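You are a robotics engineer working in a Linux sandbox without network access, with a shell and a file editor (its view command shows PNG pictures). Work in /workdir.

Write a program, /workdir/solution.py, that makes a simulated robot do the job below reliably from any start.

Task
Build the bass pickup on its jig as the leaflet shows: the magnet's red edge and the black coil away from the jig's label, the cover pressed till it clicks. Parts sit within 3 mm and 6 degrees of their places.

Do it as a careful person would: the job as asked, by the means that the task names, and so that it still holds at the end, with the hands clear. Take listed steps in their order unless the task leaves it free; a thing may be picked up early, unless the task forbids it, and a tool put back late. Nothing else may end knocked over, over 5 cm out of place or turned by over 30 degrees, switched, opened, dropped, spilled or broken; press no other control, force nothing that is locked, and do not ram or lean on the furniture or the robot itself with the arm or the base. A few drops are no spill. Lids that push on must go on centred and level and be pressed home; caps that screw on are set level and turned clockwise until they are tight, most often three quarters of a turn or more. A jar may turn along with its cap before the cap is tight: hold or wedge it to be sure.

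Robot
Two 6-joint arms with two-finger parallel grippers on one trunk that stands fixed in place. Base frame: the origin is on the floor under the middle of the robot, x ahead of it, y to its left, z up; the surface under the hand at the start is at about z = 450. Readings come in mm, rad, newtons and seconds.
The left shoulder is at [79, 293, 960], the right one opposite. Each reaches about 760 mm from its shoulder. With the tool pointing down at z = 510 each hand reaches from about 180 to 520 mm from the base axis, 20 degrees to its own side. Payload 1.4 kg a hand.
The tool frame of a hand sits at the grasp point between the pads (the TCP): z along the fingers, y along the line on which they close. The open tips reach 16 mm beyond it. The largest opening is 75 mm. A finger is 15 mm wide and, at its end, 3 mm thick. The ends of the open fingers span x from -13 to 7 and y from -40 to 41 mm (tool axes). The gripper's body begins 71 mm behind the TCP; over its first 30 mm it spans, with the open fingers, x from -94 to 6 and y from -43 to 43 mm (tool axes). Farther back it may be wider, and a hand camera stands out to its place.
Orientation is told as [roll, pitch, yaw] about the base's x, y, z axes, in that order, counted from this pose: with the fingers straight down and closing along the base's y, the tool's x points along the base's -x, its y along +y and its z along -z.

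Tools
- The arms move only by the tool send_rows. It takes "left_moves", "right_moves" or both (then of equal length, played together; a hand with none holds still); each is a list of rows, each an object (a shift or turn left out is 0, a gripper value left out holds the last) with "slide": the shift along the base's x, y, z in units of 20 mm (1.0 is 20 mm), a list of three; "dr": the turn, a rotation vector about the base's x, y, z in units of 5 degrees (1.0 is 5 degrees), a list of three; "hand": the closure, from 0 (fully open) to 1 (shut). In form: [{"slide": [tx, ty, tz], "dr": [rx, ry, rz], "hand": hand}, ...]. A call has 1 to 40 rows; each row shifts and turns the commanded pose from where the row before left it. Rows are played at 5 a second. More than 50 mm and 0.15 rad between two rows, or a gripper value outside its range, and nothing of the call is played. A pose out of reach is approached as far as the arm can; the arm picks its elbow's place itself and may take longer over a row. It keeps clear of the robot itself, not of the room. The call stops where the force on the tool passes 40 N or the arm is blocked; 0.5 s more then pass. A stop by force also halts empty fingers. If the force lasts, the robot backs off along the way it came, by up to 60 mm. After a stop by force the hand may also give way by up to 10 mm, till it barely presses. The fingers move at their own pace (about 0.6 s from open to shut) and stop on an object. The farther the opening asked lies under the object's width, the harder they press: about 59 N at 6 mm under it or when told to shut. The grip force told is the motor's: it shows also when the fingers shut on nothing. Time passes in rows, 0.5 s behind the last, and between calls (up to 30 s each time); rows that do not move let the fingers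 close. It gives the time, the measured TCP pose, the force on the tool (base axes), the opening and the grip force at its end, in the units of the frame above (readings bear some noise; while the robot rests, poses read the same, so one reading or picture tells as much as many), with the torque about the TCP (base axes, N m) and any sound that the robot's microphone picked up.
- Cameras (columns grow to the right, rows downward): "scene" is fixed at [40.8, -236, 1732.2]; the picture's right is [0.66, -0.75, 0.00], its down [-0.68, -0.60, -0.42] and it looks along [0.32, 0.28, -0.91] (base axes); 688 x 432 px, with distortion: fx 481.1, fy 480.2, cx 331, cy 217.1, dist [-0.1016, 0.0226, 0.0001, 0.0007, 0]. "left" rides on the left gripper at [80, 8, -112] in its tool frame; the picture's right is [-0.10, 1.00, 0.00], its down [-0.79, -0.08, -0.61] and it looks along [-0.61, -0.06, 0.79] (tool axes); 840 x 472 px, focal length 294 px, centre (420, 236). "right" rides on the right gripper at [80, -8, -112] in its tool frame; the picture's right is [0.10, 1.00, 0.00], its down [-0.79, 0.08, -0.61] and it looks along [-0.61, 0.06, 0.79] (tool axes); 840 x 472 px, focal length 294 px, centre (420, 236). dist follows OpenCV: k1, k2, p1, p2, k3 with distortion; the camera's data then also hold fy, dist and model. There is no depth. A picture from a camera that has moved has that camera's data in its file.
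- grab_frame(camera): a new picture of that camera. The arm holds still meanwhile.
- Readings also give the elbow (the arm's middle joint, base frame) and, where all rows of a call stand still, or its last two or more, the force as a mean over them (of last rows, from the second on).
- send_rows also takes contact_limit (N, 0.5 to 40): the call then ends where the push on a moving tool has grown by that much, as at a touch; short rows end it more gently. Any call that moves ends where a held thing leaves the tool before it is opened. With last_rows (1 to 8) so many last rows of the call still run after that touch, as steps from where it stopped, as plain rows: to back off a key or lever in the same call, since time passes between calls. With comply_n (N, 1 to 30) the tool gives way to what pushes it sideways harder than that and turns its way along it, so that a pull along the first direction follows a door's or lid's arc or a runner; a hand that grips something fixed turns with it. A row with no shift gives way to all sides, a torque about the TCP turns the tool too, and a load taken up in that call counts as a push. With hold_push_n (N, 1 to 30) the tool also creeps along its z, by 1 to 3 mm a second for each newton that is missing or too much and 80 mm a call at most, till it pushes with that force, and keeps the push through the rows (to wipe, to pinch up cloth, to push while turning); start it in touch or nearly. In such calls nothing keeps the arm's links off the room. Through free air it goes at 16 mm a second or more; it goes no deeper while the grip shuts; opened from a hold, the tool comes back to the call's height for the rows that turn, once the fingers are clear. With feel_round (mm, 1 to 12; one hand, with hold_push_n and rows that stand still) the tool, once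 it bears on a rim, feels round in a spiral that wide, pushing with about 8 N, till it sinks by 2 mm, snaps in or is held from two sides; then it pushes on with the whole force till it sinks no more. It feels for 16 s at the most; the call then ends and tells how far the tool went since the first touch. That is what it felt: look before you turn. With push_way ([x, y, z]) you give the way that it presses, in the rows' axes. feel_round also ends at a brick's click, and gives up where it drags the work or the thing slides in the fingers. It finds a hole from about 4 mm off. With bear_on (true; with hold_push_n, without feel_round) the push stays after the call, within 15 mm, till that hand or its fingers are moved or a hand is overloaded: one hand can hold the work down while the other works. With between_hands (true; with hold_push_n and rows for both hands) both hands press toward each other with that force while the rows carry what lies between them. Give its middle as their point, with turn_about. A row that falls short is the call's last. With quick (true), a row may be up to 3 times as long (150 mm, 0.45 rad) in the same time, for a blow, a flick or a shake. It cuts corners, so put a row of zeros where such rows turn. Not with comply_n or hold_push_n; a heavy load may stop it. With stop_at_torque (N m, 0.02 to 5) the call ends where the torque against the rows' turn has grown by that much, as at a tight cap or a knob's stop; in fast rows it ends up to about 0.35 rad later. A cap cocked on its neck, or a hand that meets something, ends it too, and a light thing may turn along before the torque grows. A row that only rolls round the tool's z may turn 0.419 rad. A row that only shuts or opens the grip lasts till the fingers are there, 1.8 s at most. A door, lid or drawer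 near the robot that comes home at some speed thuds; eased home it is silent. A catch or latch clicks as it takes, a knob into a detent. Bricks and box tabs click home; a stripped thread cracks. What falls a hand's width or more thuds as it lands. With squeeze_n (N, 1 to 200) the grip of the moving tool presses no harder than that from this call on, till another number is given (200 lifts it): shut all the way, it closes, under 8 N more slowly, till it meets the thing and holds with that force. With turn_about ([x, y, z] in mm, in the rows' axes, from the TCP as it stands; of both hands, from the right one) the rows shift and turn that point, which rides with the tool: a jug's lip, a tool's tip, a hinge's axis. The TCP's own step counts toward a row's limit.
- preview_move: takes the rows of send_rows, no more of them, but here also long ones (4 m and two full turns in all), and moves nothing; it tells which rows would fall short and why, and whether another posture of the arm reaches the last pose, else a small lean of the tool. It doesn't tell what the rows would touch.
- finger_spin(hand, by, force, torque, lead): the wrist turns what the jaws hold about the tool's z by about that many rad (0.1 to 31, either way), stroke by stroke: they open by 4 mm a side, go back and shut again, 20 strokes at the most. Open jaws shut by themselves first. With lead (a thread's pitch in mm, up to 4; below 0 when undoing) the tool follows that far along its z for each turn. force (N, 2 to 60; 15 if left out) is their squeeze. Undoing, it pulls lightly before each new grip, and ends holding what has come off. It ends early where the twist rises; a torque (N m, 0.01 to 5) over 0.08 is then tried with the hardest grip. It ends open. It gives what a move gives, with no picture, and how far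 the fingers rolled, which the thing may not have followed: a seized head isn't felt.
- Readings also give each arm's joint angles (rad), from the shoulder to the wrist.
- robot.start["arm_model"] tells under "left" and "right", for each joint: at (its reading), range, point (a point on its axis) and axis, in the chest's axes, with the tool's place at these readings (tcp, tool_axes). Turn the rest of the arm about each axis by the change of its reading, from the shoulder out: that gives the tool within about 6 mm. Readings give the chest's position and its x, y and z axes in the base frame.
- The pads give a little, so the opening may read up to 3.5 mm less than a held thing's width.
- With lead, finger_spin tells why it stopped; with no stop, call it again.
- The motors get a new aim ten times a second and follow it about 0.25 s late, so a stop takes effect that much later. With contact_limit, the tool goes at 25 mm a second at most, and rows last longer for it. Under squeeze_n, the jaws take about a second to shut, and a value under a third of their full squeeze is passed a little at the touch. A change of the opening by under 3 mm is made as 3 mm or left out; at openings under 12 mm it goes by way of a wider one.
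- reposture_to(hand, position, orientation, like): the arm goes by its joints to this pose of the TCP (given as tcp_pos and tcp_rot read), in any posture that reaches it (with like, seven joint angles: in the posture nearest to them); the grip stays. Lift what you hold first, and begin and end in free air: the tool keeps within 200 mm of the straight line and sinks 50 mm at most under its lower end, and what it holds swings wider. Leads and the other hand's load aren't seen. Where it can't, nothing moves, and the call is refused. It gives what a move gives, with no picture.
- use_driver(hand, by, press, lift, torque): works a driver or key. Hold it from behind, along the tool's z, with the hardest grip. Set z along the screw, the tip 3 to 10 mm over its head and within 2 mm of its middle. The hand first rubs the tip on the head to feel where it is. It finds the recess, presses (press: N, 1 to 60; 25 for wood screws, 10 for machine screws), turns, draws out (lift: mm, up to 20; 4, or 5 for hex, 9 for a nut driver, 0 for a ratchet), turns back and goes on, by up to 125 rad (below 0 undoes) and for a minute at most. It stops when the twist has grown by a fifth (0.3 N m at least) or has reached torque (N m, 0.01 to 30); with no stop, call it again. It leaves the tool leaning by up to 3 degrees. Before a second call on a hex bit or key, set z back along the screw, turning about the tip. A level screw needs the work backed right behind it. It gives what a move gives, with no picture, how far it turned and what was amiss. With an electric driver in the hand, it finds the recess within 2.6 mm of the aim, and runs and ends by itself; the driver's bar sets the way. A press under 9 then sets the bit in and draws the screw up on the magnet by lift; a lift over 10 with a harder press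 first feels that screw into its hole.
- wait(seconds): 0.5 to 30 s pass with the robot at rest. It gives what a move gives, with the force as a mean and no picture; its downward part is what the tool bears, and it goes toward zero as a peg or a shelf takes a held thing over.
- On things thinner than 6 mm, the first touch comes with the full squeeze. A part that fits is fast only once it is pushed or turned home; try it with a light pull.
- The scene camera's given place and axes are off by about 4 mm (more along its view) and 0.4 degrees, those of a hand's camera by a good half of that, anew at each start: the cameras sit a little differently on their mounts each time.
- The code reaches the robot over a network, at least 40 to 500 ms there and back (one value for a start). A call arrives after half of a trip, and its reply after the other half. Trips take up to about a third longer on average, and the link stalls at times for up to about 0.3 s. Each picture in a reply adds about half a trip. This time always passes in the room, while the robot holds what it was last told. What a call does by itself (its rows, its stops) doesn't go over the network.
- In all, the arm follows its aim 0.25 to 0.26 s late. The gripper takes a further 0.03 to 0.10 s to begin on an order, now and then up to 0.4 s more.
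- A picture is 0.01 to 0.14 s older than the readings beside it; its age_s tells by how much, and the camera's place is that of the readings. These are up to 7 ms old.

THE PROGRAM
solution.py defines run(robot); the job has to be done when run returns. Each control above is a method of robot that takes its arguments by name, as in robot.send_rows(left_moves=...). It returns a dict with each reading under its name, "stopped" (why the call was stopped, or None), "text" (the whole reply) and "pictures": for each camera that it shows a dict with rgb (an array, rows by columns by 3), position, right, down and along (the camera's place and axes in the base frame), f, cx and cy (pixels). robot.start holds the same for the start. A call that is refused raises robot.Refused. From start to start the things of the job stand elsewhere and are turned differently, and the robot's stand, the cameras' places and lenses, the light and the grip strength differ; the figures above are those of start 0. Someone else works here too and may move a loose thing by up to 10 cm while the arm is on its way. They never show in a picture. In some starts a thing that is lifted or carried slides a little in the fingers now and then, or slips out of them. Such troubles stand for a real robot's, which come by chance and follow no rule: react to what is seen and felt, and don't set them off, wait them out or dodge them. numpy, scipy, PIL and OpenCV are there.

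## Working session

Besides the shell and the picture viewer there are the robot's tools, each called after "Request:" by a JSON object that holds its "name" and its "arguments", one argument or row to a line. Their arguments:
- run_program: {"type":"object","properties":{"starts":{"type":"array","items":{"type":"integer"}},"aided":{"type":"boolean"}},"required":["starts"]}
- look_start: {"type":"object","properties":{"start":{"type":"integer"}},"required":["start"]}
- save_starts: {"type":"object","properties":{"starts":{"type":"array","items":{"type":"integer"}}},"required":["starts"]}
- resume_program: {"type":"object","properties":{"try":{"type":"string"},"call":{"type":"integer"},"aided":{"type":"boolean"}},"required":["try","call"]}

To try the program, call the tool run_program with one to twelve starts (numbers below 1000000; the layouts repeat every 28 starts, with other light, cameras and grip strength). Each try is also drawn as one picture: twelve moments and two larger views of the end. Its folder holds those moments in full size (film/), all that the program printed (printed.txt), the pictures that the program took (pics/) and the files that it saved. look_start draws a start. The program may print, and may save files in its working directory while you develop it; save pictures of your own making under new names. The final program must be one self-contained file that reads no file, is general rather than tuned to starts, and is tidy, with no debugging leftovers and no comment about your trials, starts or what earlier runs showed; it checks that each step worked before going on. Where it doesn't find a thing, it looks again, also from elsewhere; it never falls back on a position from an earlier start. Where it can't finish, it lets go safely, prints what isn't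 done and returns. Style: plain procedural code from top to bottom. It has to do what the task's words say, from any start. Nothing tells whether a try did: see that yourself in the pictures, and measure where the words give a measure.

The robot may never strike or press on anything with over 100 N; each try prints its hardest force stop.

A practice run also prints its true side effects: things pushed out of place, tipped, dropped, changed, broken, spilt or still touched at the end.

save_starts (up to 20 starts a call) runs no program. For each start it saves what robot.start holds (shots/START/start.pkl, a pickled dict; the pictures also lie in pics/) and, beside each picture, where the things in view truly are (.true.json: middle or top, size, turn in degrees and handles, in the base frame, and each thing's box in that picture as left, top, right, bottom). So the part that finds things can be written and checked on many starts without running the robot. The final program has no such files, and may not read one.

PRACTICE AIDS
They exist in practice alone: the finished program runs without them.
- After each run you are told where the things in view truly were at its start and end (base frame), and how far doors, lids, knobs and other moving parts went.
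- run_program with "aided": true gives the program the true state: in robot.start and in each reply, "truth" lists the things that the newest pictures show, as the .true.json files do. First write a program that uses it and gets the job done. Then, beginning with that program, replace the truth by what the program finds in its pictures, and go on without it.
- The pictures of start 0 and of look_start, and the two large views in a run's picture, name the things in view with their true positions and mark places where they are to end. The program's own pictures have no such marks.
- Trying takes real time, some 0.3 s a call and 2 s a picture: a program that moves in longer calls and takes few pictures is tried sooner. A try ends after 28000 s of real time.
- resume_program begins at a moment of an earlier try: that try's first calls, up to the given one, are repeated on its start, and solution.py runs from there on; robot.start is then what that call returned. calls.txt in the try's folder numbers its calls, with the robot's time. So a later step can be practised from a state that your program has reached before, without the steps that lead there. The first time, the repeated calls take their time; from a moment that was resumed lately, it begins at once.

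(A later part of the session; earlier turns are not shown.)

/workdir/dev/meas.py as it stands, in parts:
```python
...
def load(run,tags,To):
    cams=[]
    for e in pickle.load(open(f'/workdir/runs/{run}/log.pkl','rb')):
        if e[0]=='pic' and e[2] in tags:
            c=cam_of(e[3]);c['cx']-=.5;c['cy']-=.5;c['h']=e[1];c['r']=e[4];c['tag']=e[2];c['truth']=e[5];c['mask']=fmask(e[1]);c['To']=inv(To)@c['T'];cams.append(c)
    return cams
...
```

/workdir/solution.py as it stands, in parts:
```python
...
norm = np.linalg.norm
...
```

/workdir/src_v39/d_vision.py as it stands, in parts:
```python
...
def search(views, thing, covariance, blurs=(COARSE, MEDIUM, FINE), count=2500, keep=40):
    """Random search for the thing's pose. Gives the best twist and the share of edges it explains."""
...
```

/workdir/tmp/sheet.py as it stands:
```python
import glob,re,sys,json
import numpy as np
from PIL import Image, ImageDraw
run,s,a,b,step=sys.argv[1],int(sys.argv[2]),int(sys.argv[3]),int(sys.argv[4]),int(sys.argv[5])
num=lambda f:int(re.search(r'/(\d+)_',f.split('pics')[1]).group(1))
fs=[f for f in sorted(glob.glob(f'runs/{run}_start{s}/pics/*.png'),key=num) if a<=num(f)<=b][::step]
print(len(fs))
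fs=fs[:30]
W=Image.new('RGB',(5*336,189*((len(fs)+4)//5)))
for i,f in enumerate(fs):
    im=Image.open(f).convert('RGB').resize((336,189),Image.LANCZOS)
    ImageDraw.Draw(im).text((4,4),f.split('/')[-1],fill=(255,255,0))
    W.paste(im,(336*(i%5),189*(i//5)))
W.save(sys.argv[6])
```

View /workdir/tmp/a.png

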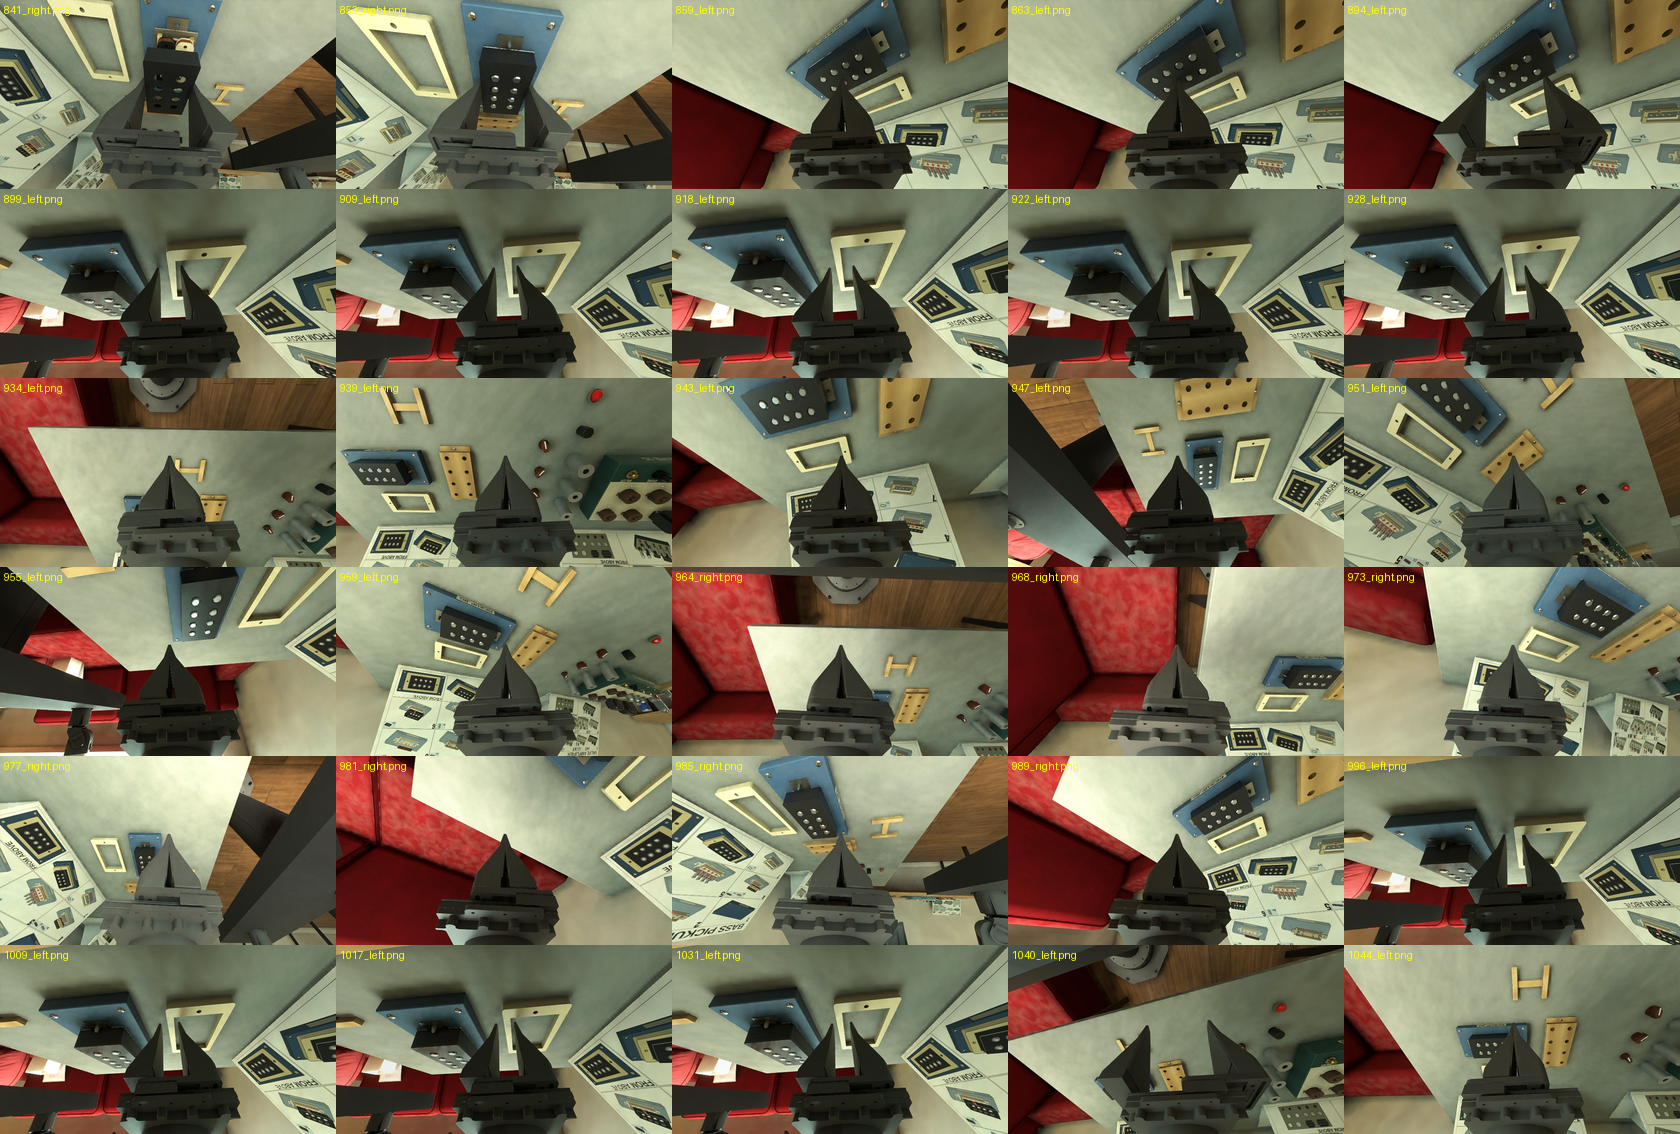

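View /workdir/tmp/b.png

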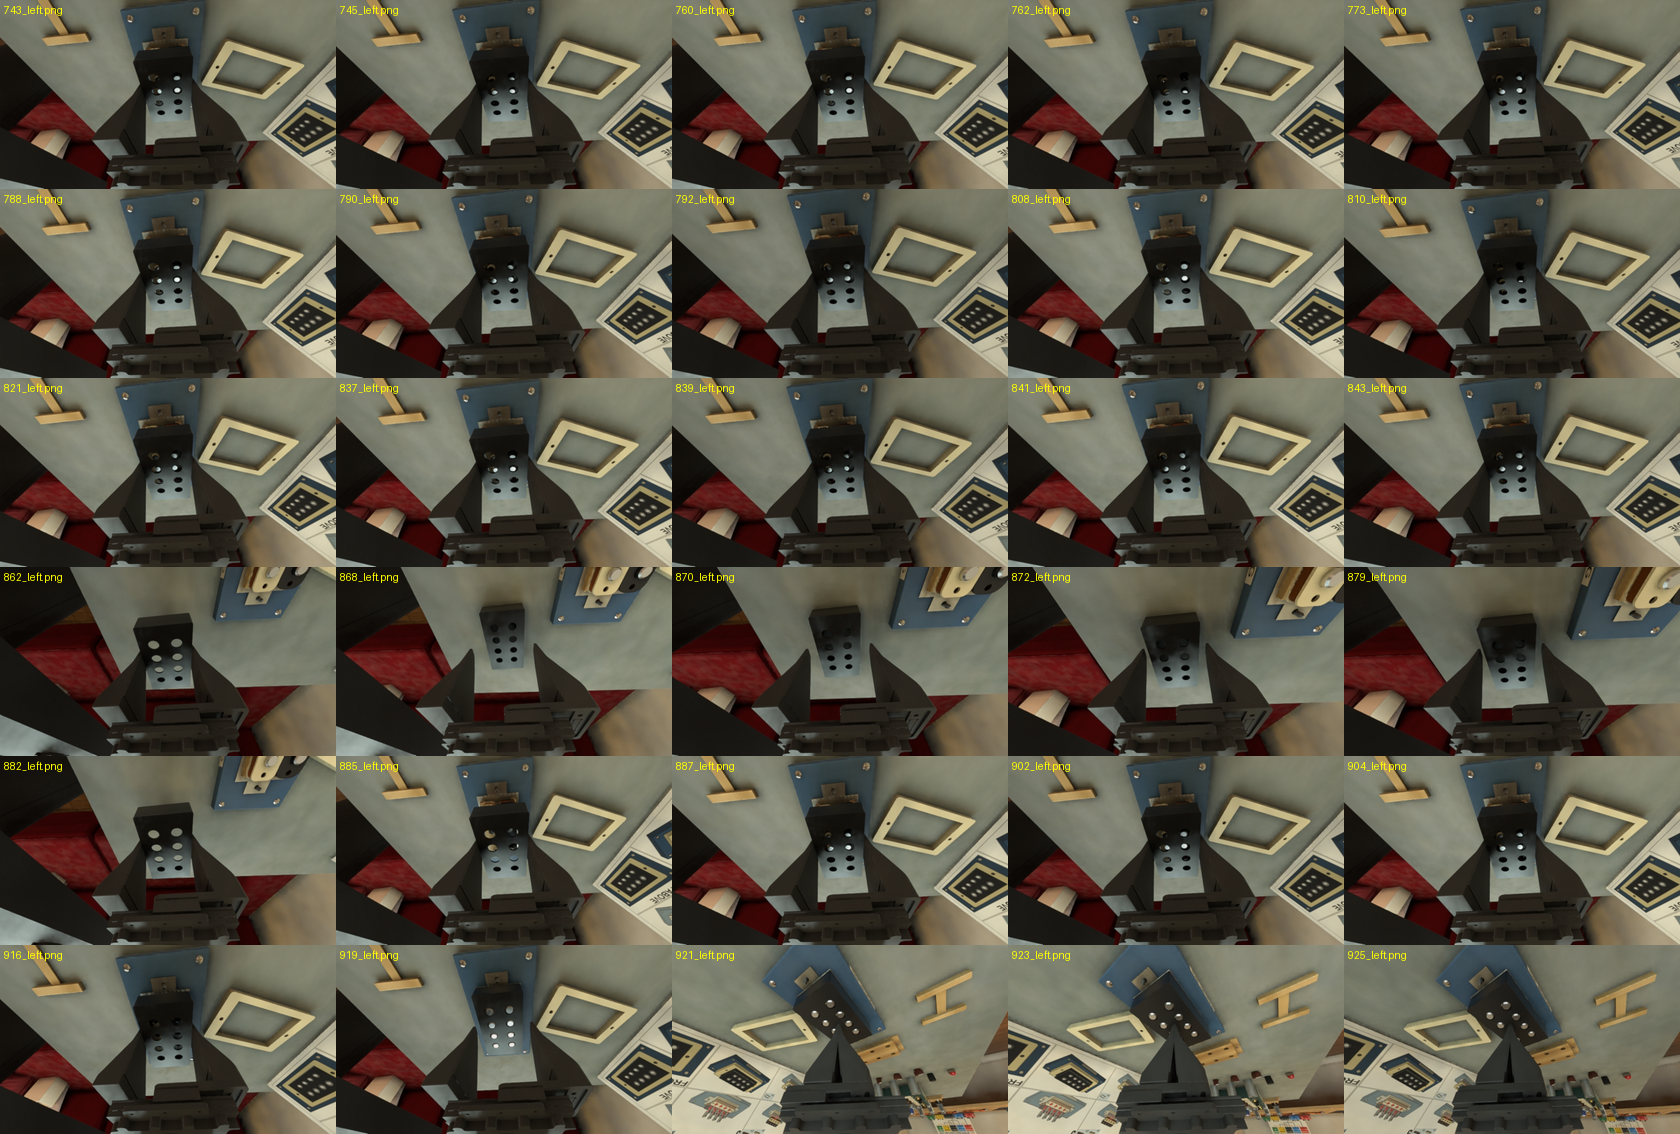

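```bash
cd /workdir && cat > tmp/mag.py <<'E'
import glob,re,sys,json
import numpy as np, cv2
from PIL import Image, ImageDraw
jig={200:(424,65),201:(473,15),202:(422,-36),203:(473,15),204:(374,15),205:(473,-35),206:(473,65),207:(473,65),208:(473,65),209:(473,-35),210:(424,66),211:(374,15)}
num=lambda f:int(re.search(r'/(\d+)_',f.split('pics')[1]).group(1))
def top(f,x,y,z):
    c=json.load(open(f[:-4]+'.json'))
    gx,gy=np.meshgrid(np.linspace(60,-60,300),np.linspace(80,-80,400),indexing='ij')
    p=np.stack([x+gx,y+gy,z+0*gx],-1)-np.array(c['position'])
    d=p@c['along']
    if d.min()<20: return None
    u=c['cx']+c['f']*(p@c['right'])/d; v=c['cy']+c['f']*(p@c['down'])/d
    return cv2.remap(np.array(Image.open(f).convert('RGB')),u.astype('f4'),v.astype('f4'),cv2.INTER_LINEAR)
A=Image.new('RGB',(1600,900));B=A.copy()
for i,(s,(x,y)) in enumerate(jig.items()):
    fs=[f for f in sorted(glob.glob(f'runs/040_start{s}/pics/*.png'),key=num) if 'scene' not in f]
    sc=[]
    for f in fs[:int(len(fs)*.6)]:
        t=top(f,x,y,765)
        if t is None: sc.append(0); continue
        m=t[90:210,100:300].astype(float)
        sc.append(((m[...,0]>1.9*m[...,1])&(m[...,0]>1.9*m[...,2])&(m[...,0]>90)&(m[...,1]<1.35*m[...,2])).sum())
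    sc=np.array(sc)
    idx=np.nonzero(sc>0.3*sc.max())[0]
    k=idx[-1]
    for W,kk in((A,k),(B,min(k+22,len(fs)-1))):
        t=None
        while t is None or (t[100:200,100:300].sum(-1)==0).mean()>.05:
            t=top(fs[kk],x,y,768); kk+=1
        im=Image.fromarray(t); ImageDraw.Draw(im).text((4,4),f'{s} {fs[kk-1].split("/")[-1]}  (up = +x)',fill=(255,255,0))
        W.paste(im,(400*(i%4),300*(i//4)))
A.save('tmp/a.png');B.save('tmp/b.png')
E
python tmp/mag.py
```

```text
(no output)
```

View /workdir/tmp/a.png

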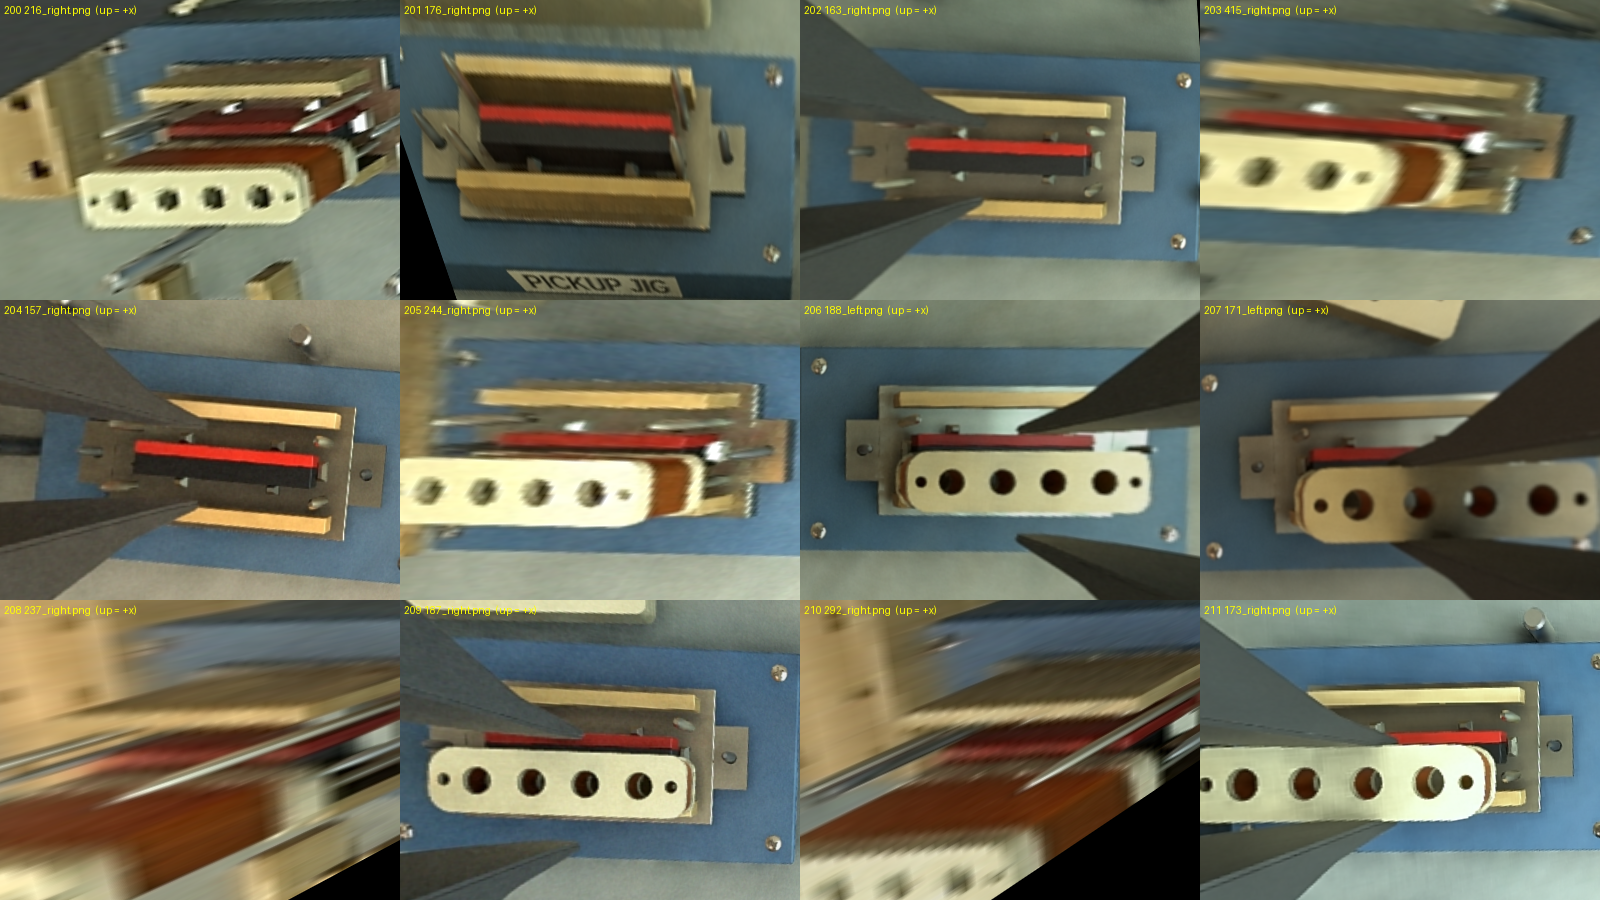

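View /workdir/tmp/b.png

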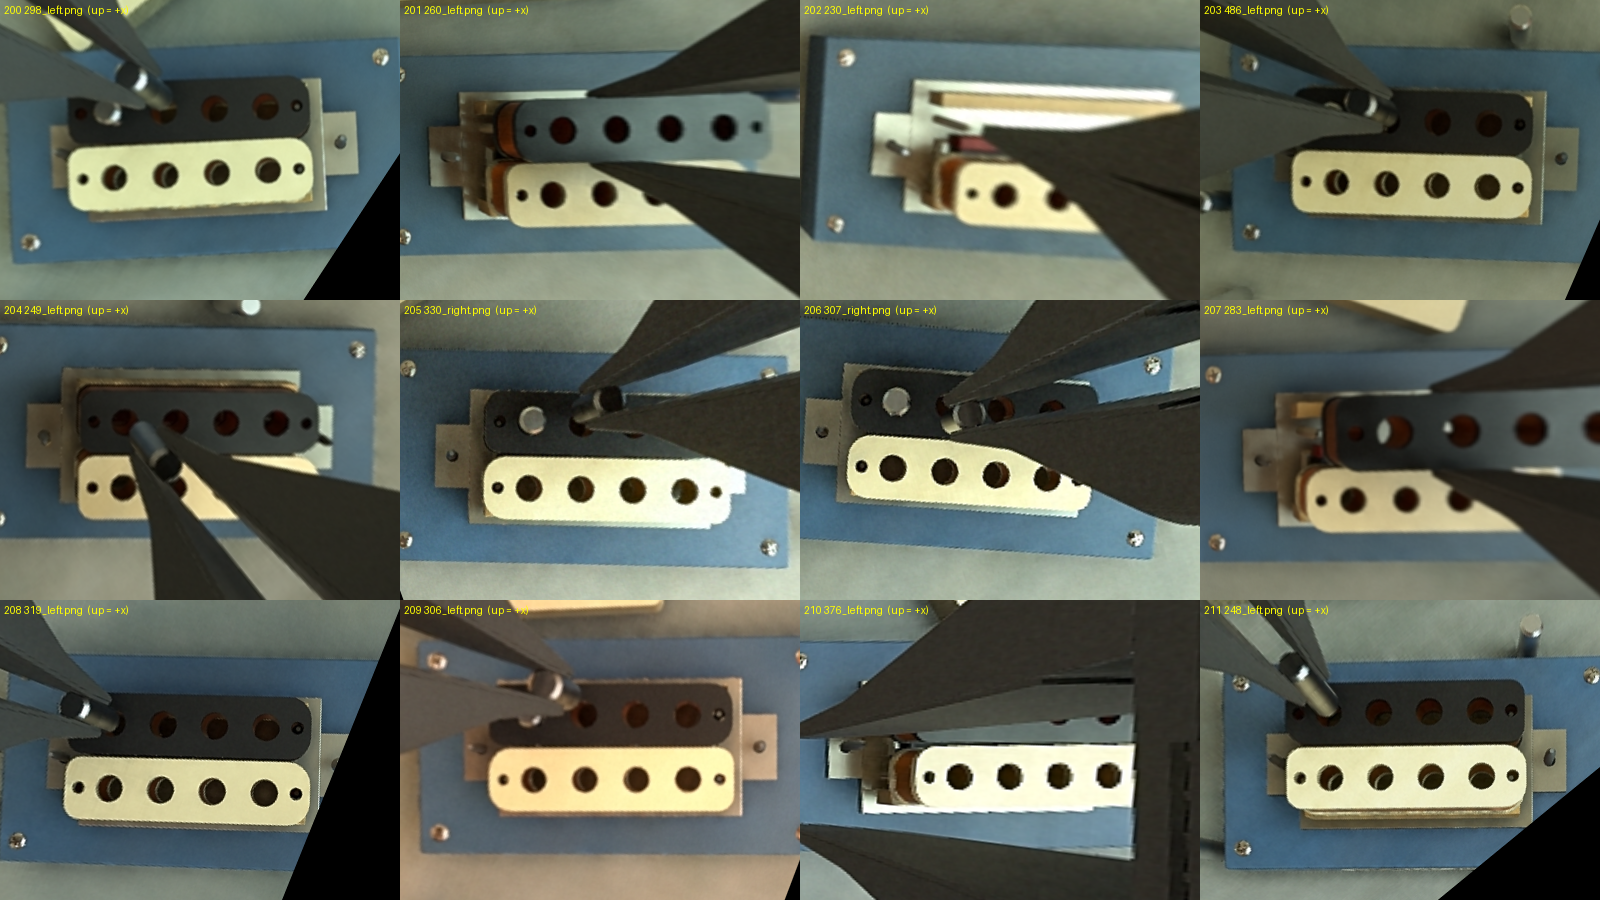

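```bash
cd /workdir && cat > tmp/resurvey.py <<'E'
import glob,re,json
import numpy as np
num=lambda f:int(re.search(r'/(\d+)_',f.split('pics')[1]).group(1))
for s in range(200,212):
    fs=[f for f in sorted(glob.glob(f'runs/040_start{s}/pics/*.json'),key=num) if 'scene' not in f]
    P=[(num(f),f.split('_')[-1][:-5],np.array(json.load(open(f))['position'])) for f in fs]
    runs=[];cur=[]
    for a,b in zip(P,P[1:]):
        if b[0]-a[0]<=3 and np.linalg.norm(a[2]-b[2])>45: cur.append(b[0])
        else:
            if len(cur)>=5: runs.append((cur[0],cur[-1]))
            cur=[]
    if len(cur)>=5: runs.append((cur[0],cur[-1]))
    print(s,runs, 'last',P[-1][0])
E
python tmp/resurvey.py; grep -n "def run" -A60 solution.py | head -110
```

```text
200 [(10, 41), (48, 78)] last 660
201 [(10, 41), (48, 79)] last 722
202 [(10, 41), (48, 79), (210, 269)] last 832
203 [(10, 41), (48, 79), (934, 989), (1042, 1097)] last 1196
204 [(10, 42), (49, 80)] last 676
205 [(10, 41), (48, 79)] last 897
206 [(10, 41), (49, 80)] last 811
207 [(10, 42), (49, 80)] last 1015
208 [(10, 41), (48, 79)] last 730
209 [(10, 41), (49, 80)] last 704
210 [(10, 41), (48, 79), (159, 188), (194, 220)] last 784
211 [(10, 42), (49, 80)] last 635
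2015:def run(robot):
2016-    set_up(robot)
2017-    for hand in SIDE:
2018-        park(hand)
2019-    known, fewest_left = False, len(STEPS)
2020-    while steps_left() and JOB["setbacks"] < 7:
2021-        try:
2022-            known = (known or find_everything(survey())) and build_in(steps_left()[0])
2023-        except (robot.Refused, ValueError) as error:
2024-            print("Interrupted:", error)
2025-            known = False
2026-            recover()
2027-        JOB["setbacks"] = 0 if len(steps_left()) < fewest_left else JOB["setbacks"] + 1
2028-        fewest_left = min(fewest_left, len(steps_left()))
2029-    for hand in SIDE:
2030-        park(hand)
2031-    if steps_left():
2032-        print("Not done:", ", ".join(step["name"] for step in steps_left()))
```

```bash
cd /workdir && python tmp/sheet.py 040 202 150 225 1 tmp/a.png; python tmp/sheet.py 040 210 80 172 1 tmp/b.png
```

```text
22
26
```

View /workdir/tmp/a.png

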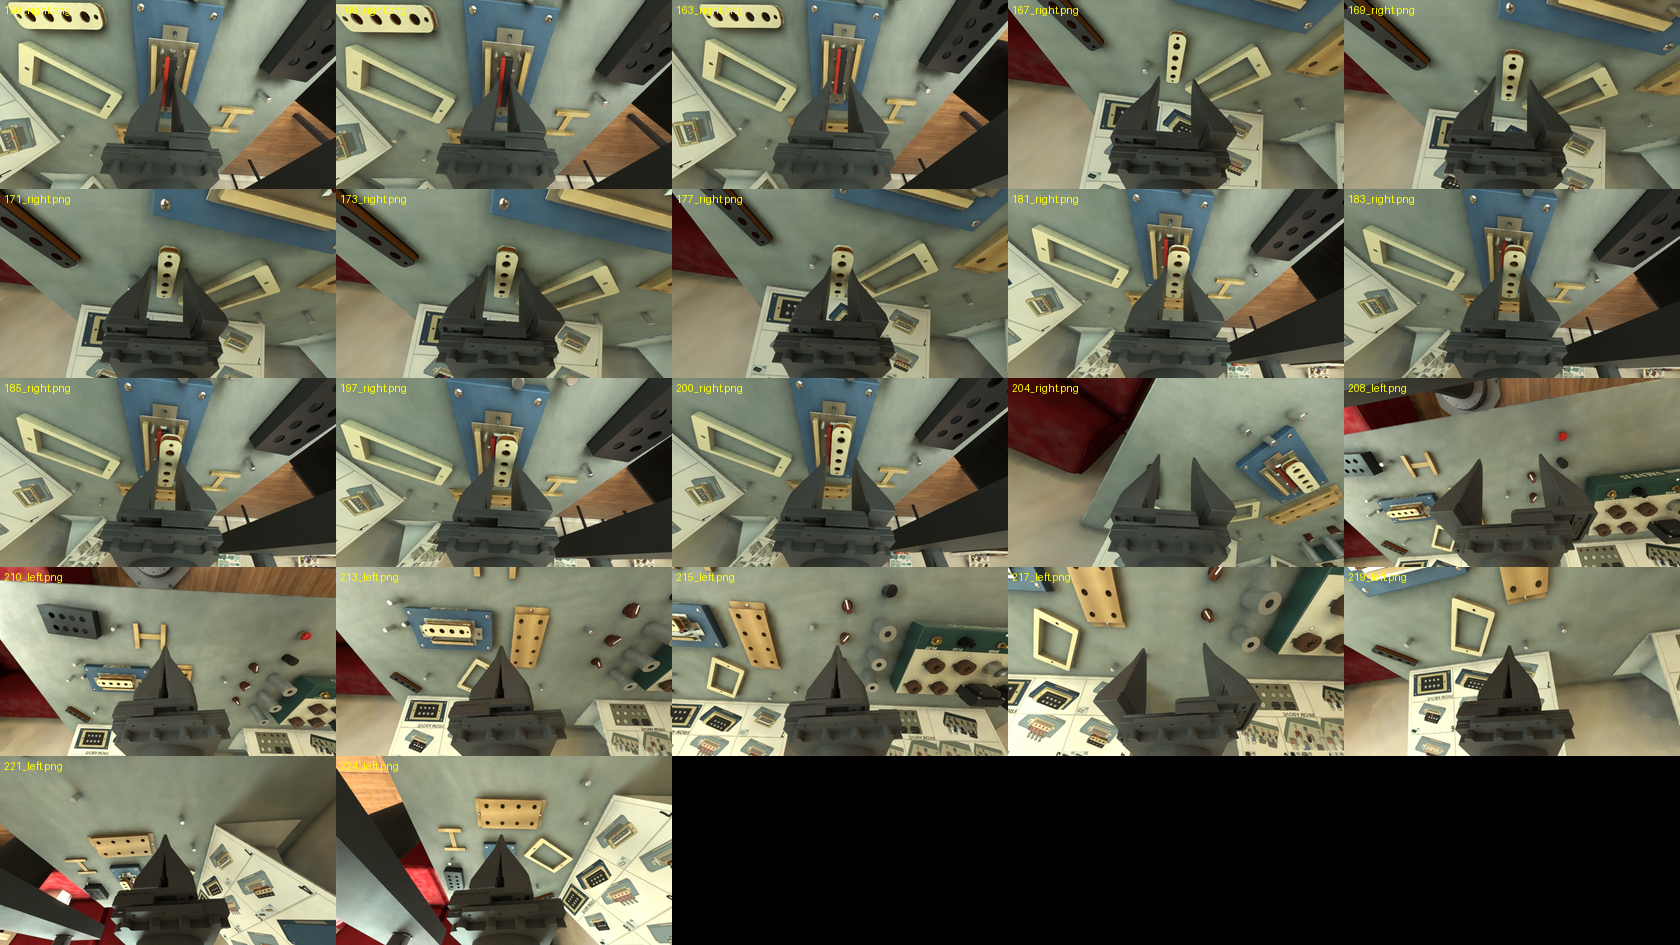

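View /workdir/tmp/b.png

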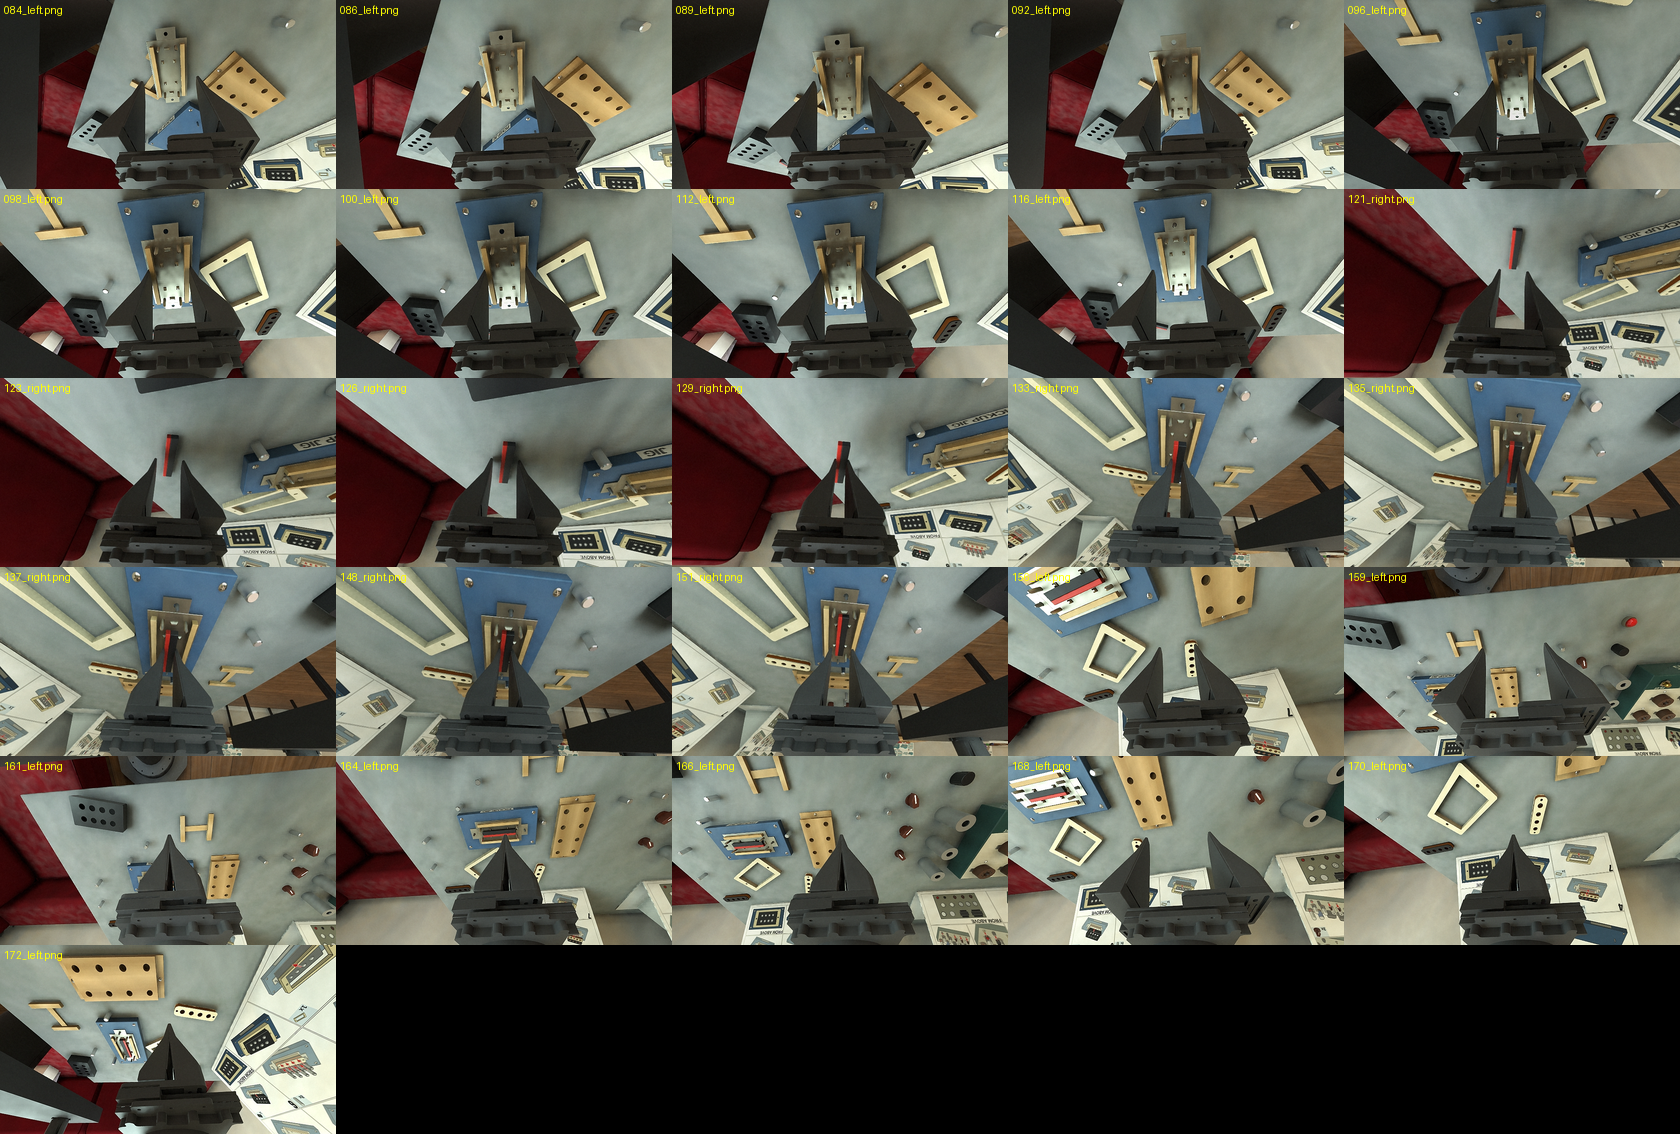

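```bash
cd /workdir && python - <<'E'
from PIL import Image, ImageDraw
import glob,re
num=lambda f:int(re.search(r'/(\d+)_',f.split('pics')[1]).group(1))
fs=[f for f in sorted(glob.glob('runs/040_start203/pics/*.png'),key=num) if 1025<=num(f)<=1042 or 1098<=num(f)<=1125]
print([num(f) for f in fs])
fs=fs[:12]
W=Image.new('RGB',(1680,315*4))
for i,f in enumerate(fs):
    im=Image.open(f).convert('RGB').resize((560,315),Image.LANCZOS); ImageDraw.Draw(im).text((4,4),f.split('/')[-1],fill=(255,255,0)); W.paste(im,(560*(i%3),315*(i//3)))
W.save('tmp/a.png')
E
python tmp/sheet.py 040 203 80 420 3 tmp/b.png; python tmp/sheet.py 040 205 80 897 7 tmp/c.png; grep -n "def recover" -A22 solution.py; grep -n "raise " solution.py
```

```text
[1027, 1031, 1033, 1040, 1042, 1101, 1103, 1105, 1108, 1110, 1112, 1114, 1120, 1125]
24
27
2008:def recover():
2009-    """After a move that was refused or could not be worked out, lays down what is held."""
2010-    reset_commands()
2011-    if JOB["held"]:
2012-        set_down(JOB["held"]["hand"], [JOB["held"]["home"]])
2013-
2014-
2015-def run(robot):
2016-    set_up(robot)
2017-    for hand in SIDE:
2018-        park(hand)
2019-    known, fewest_left = False, len(STEPS)
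2020-    while steps_left() and JOB["setbacks"] < 7:
2021-        try:
2022-            known = (known or find_everything(survey())) and build_in(steps_left()[0])
2023-        except (robot.Refused, ValueError) as error:
2024-            print("Interrupted:", error)
2025-            known = False
2026-            recover()
2027-        JOB["setbacks"] = 0 if len(steps_left()) < fewest_left else JOB["setbacks"] + 1
2028-        fewest_left = min(fewest_left, len(steps_left()))
2029-    for hand in SIDE:
2030-        park(hand)
```

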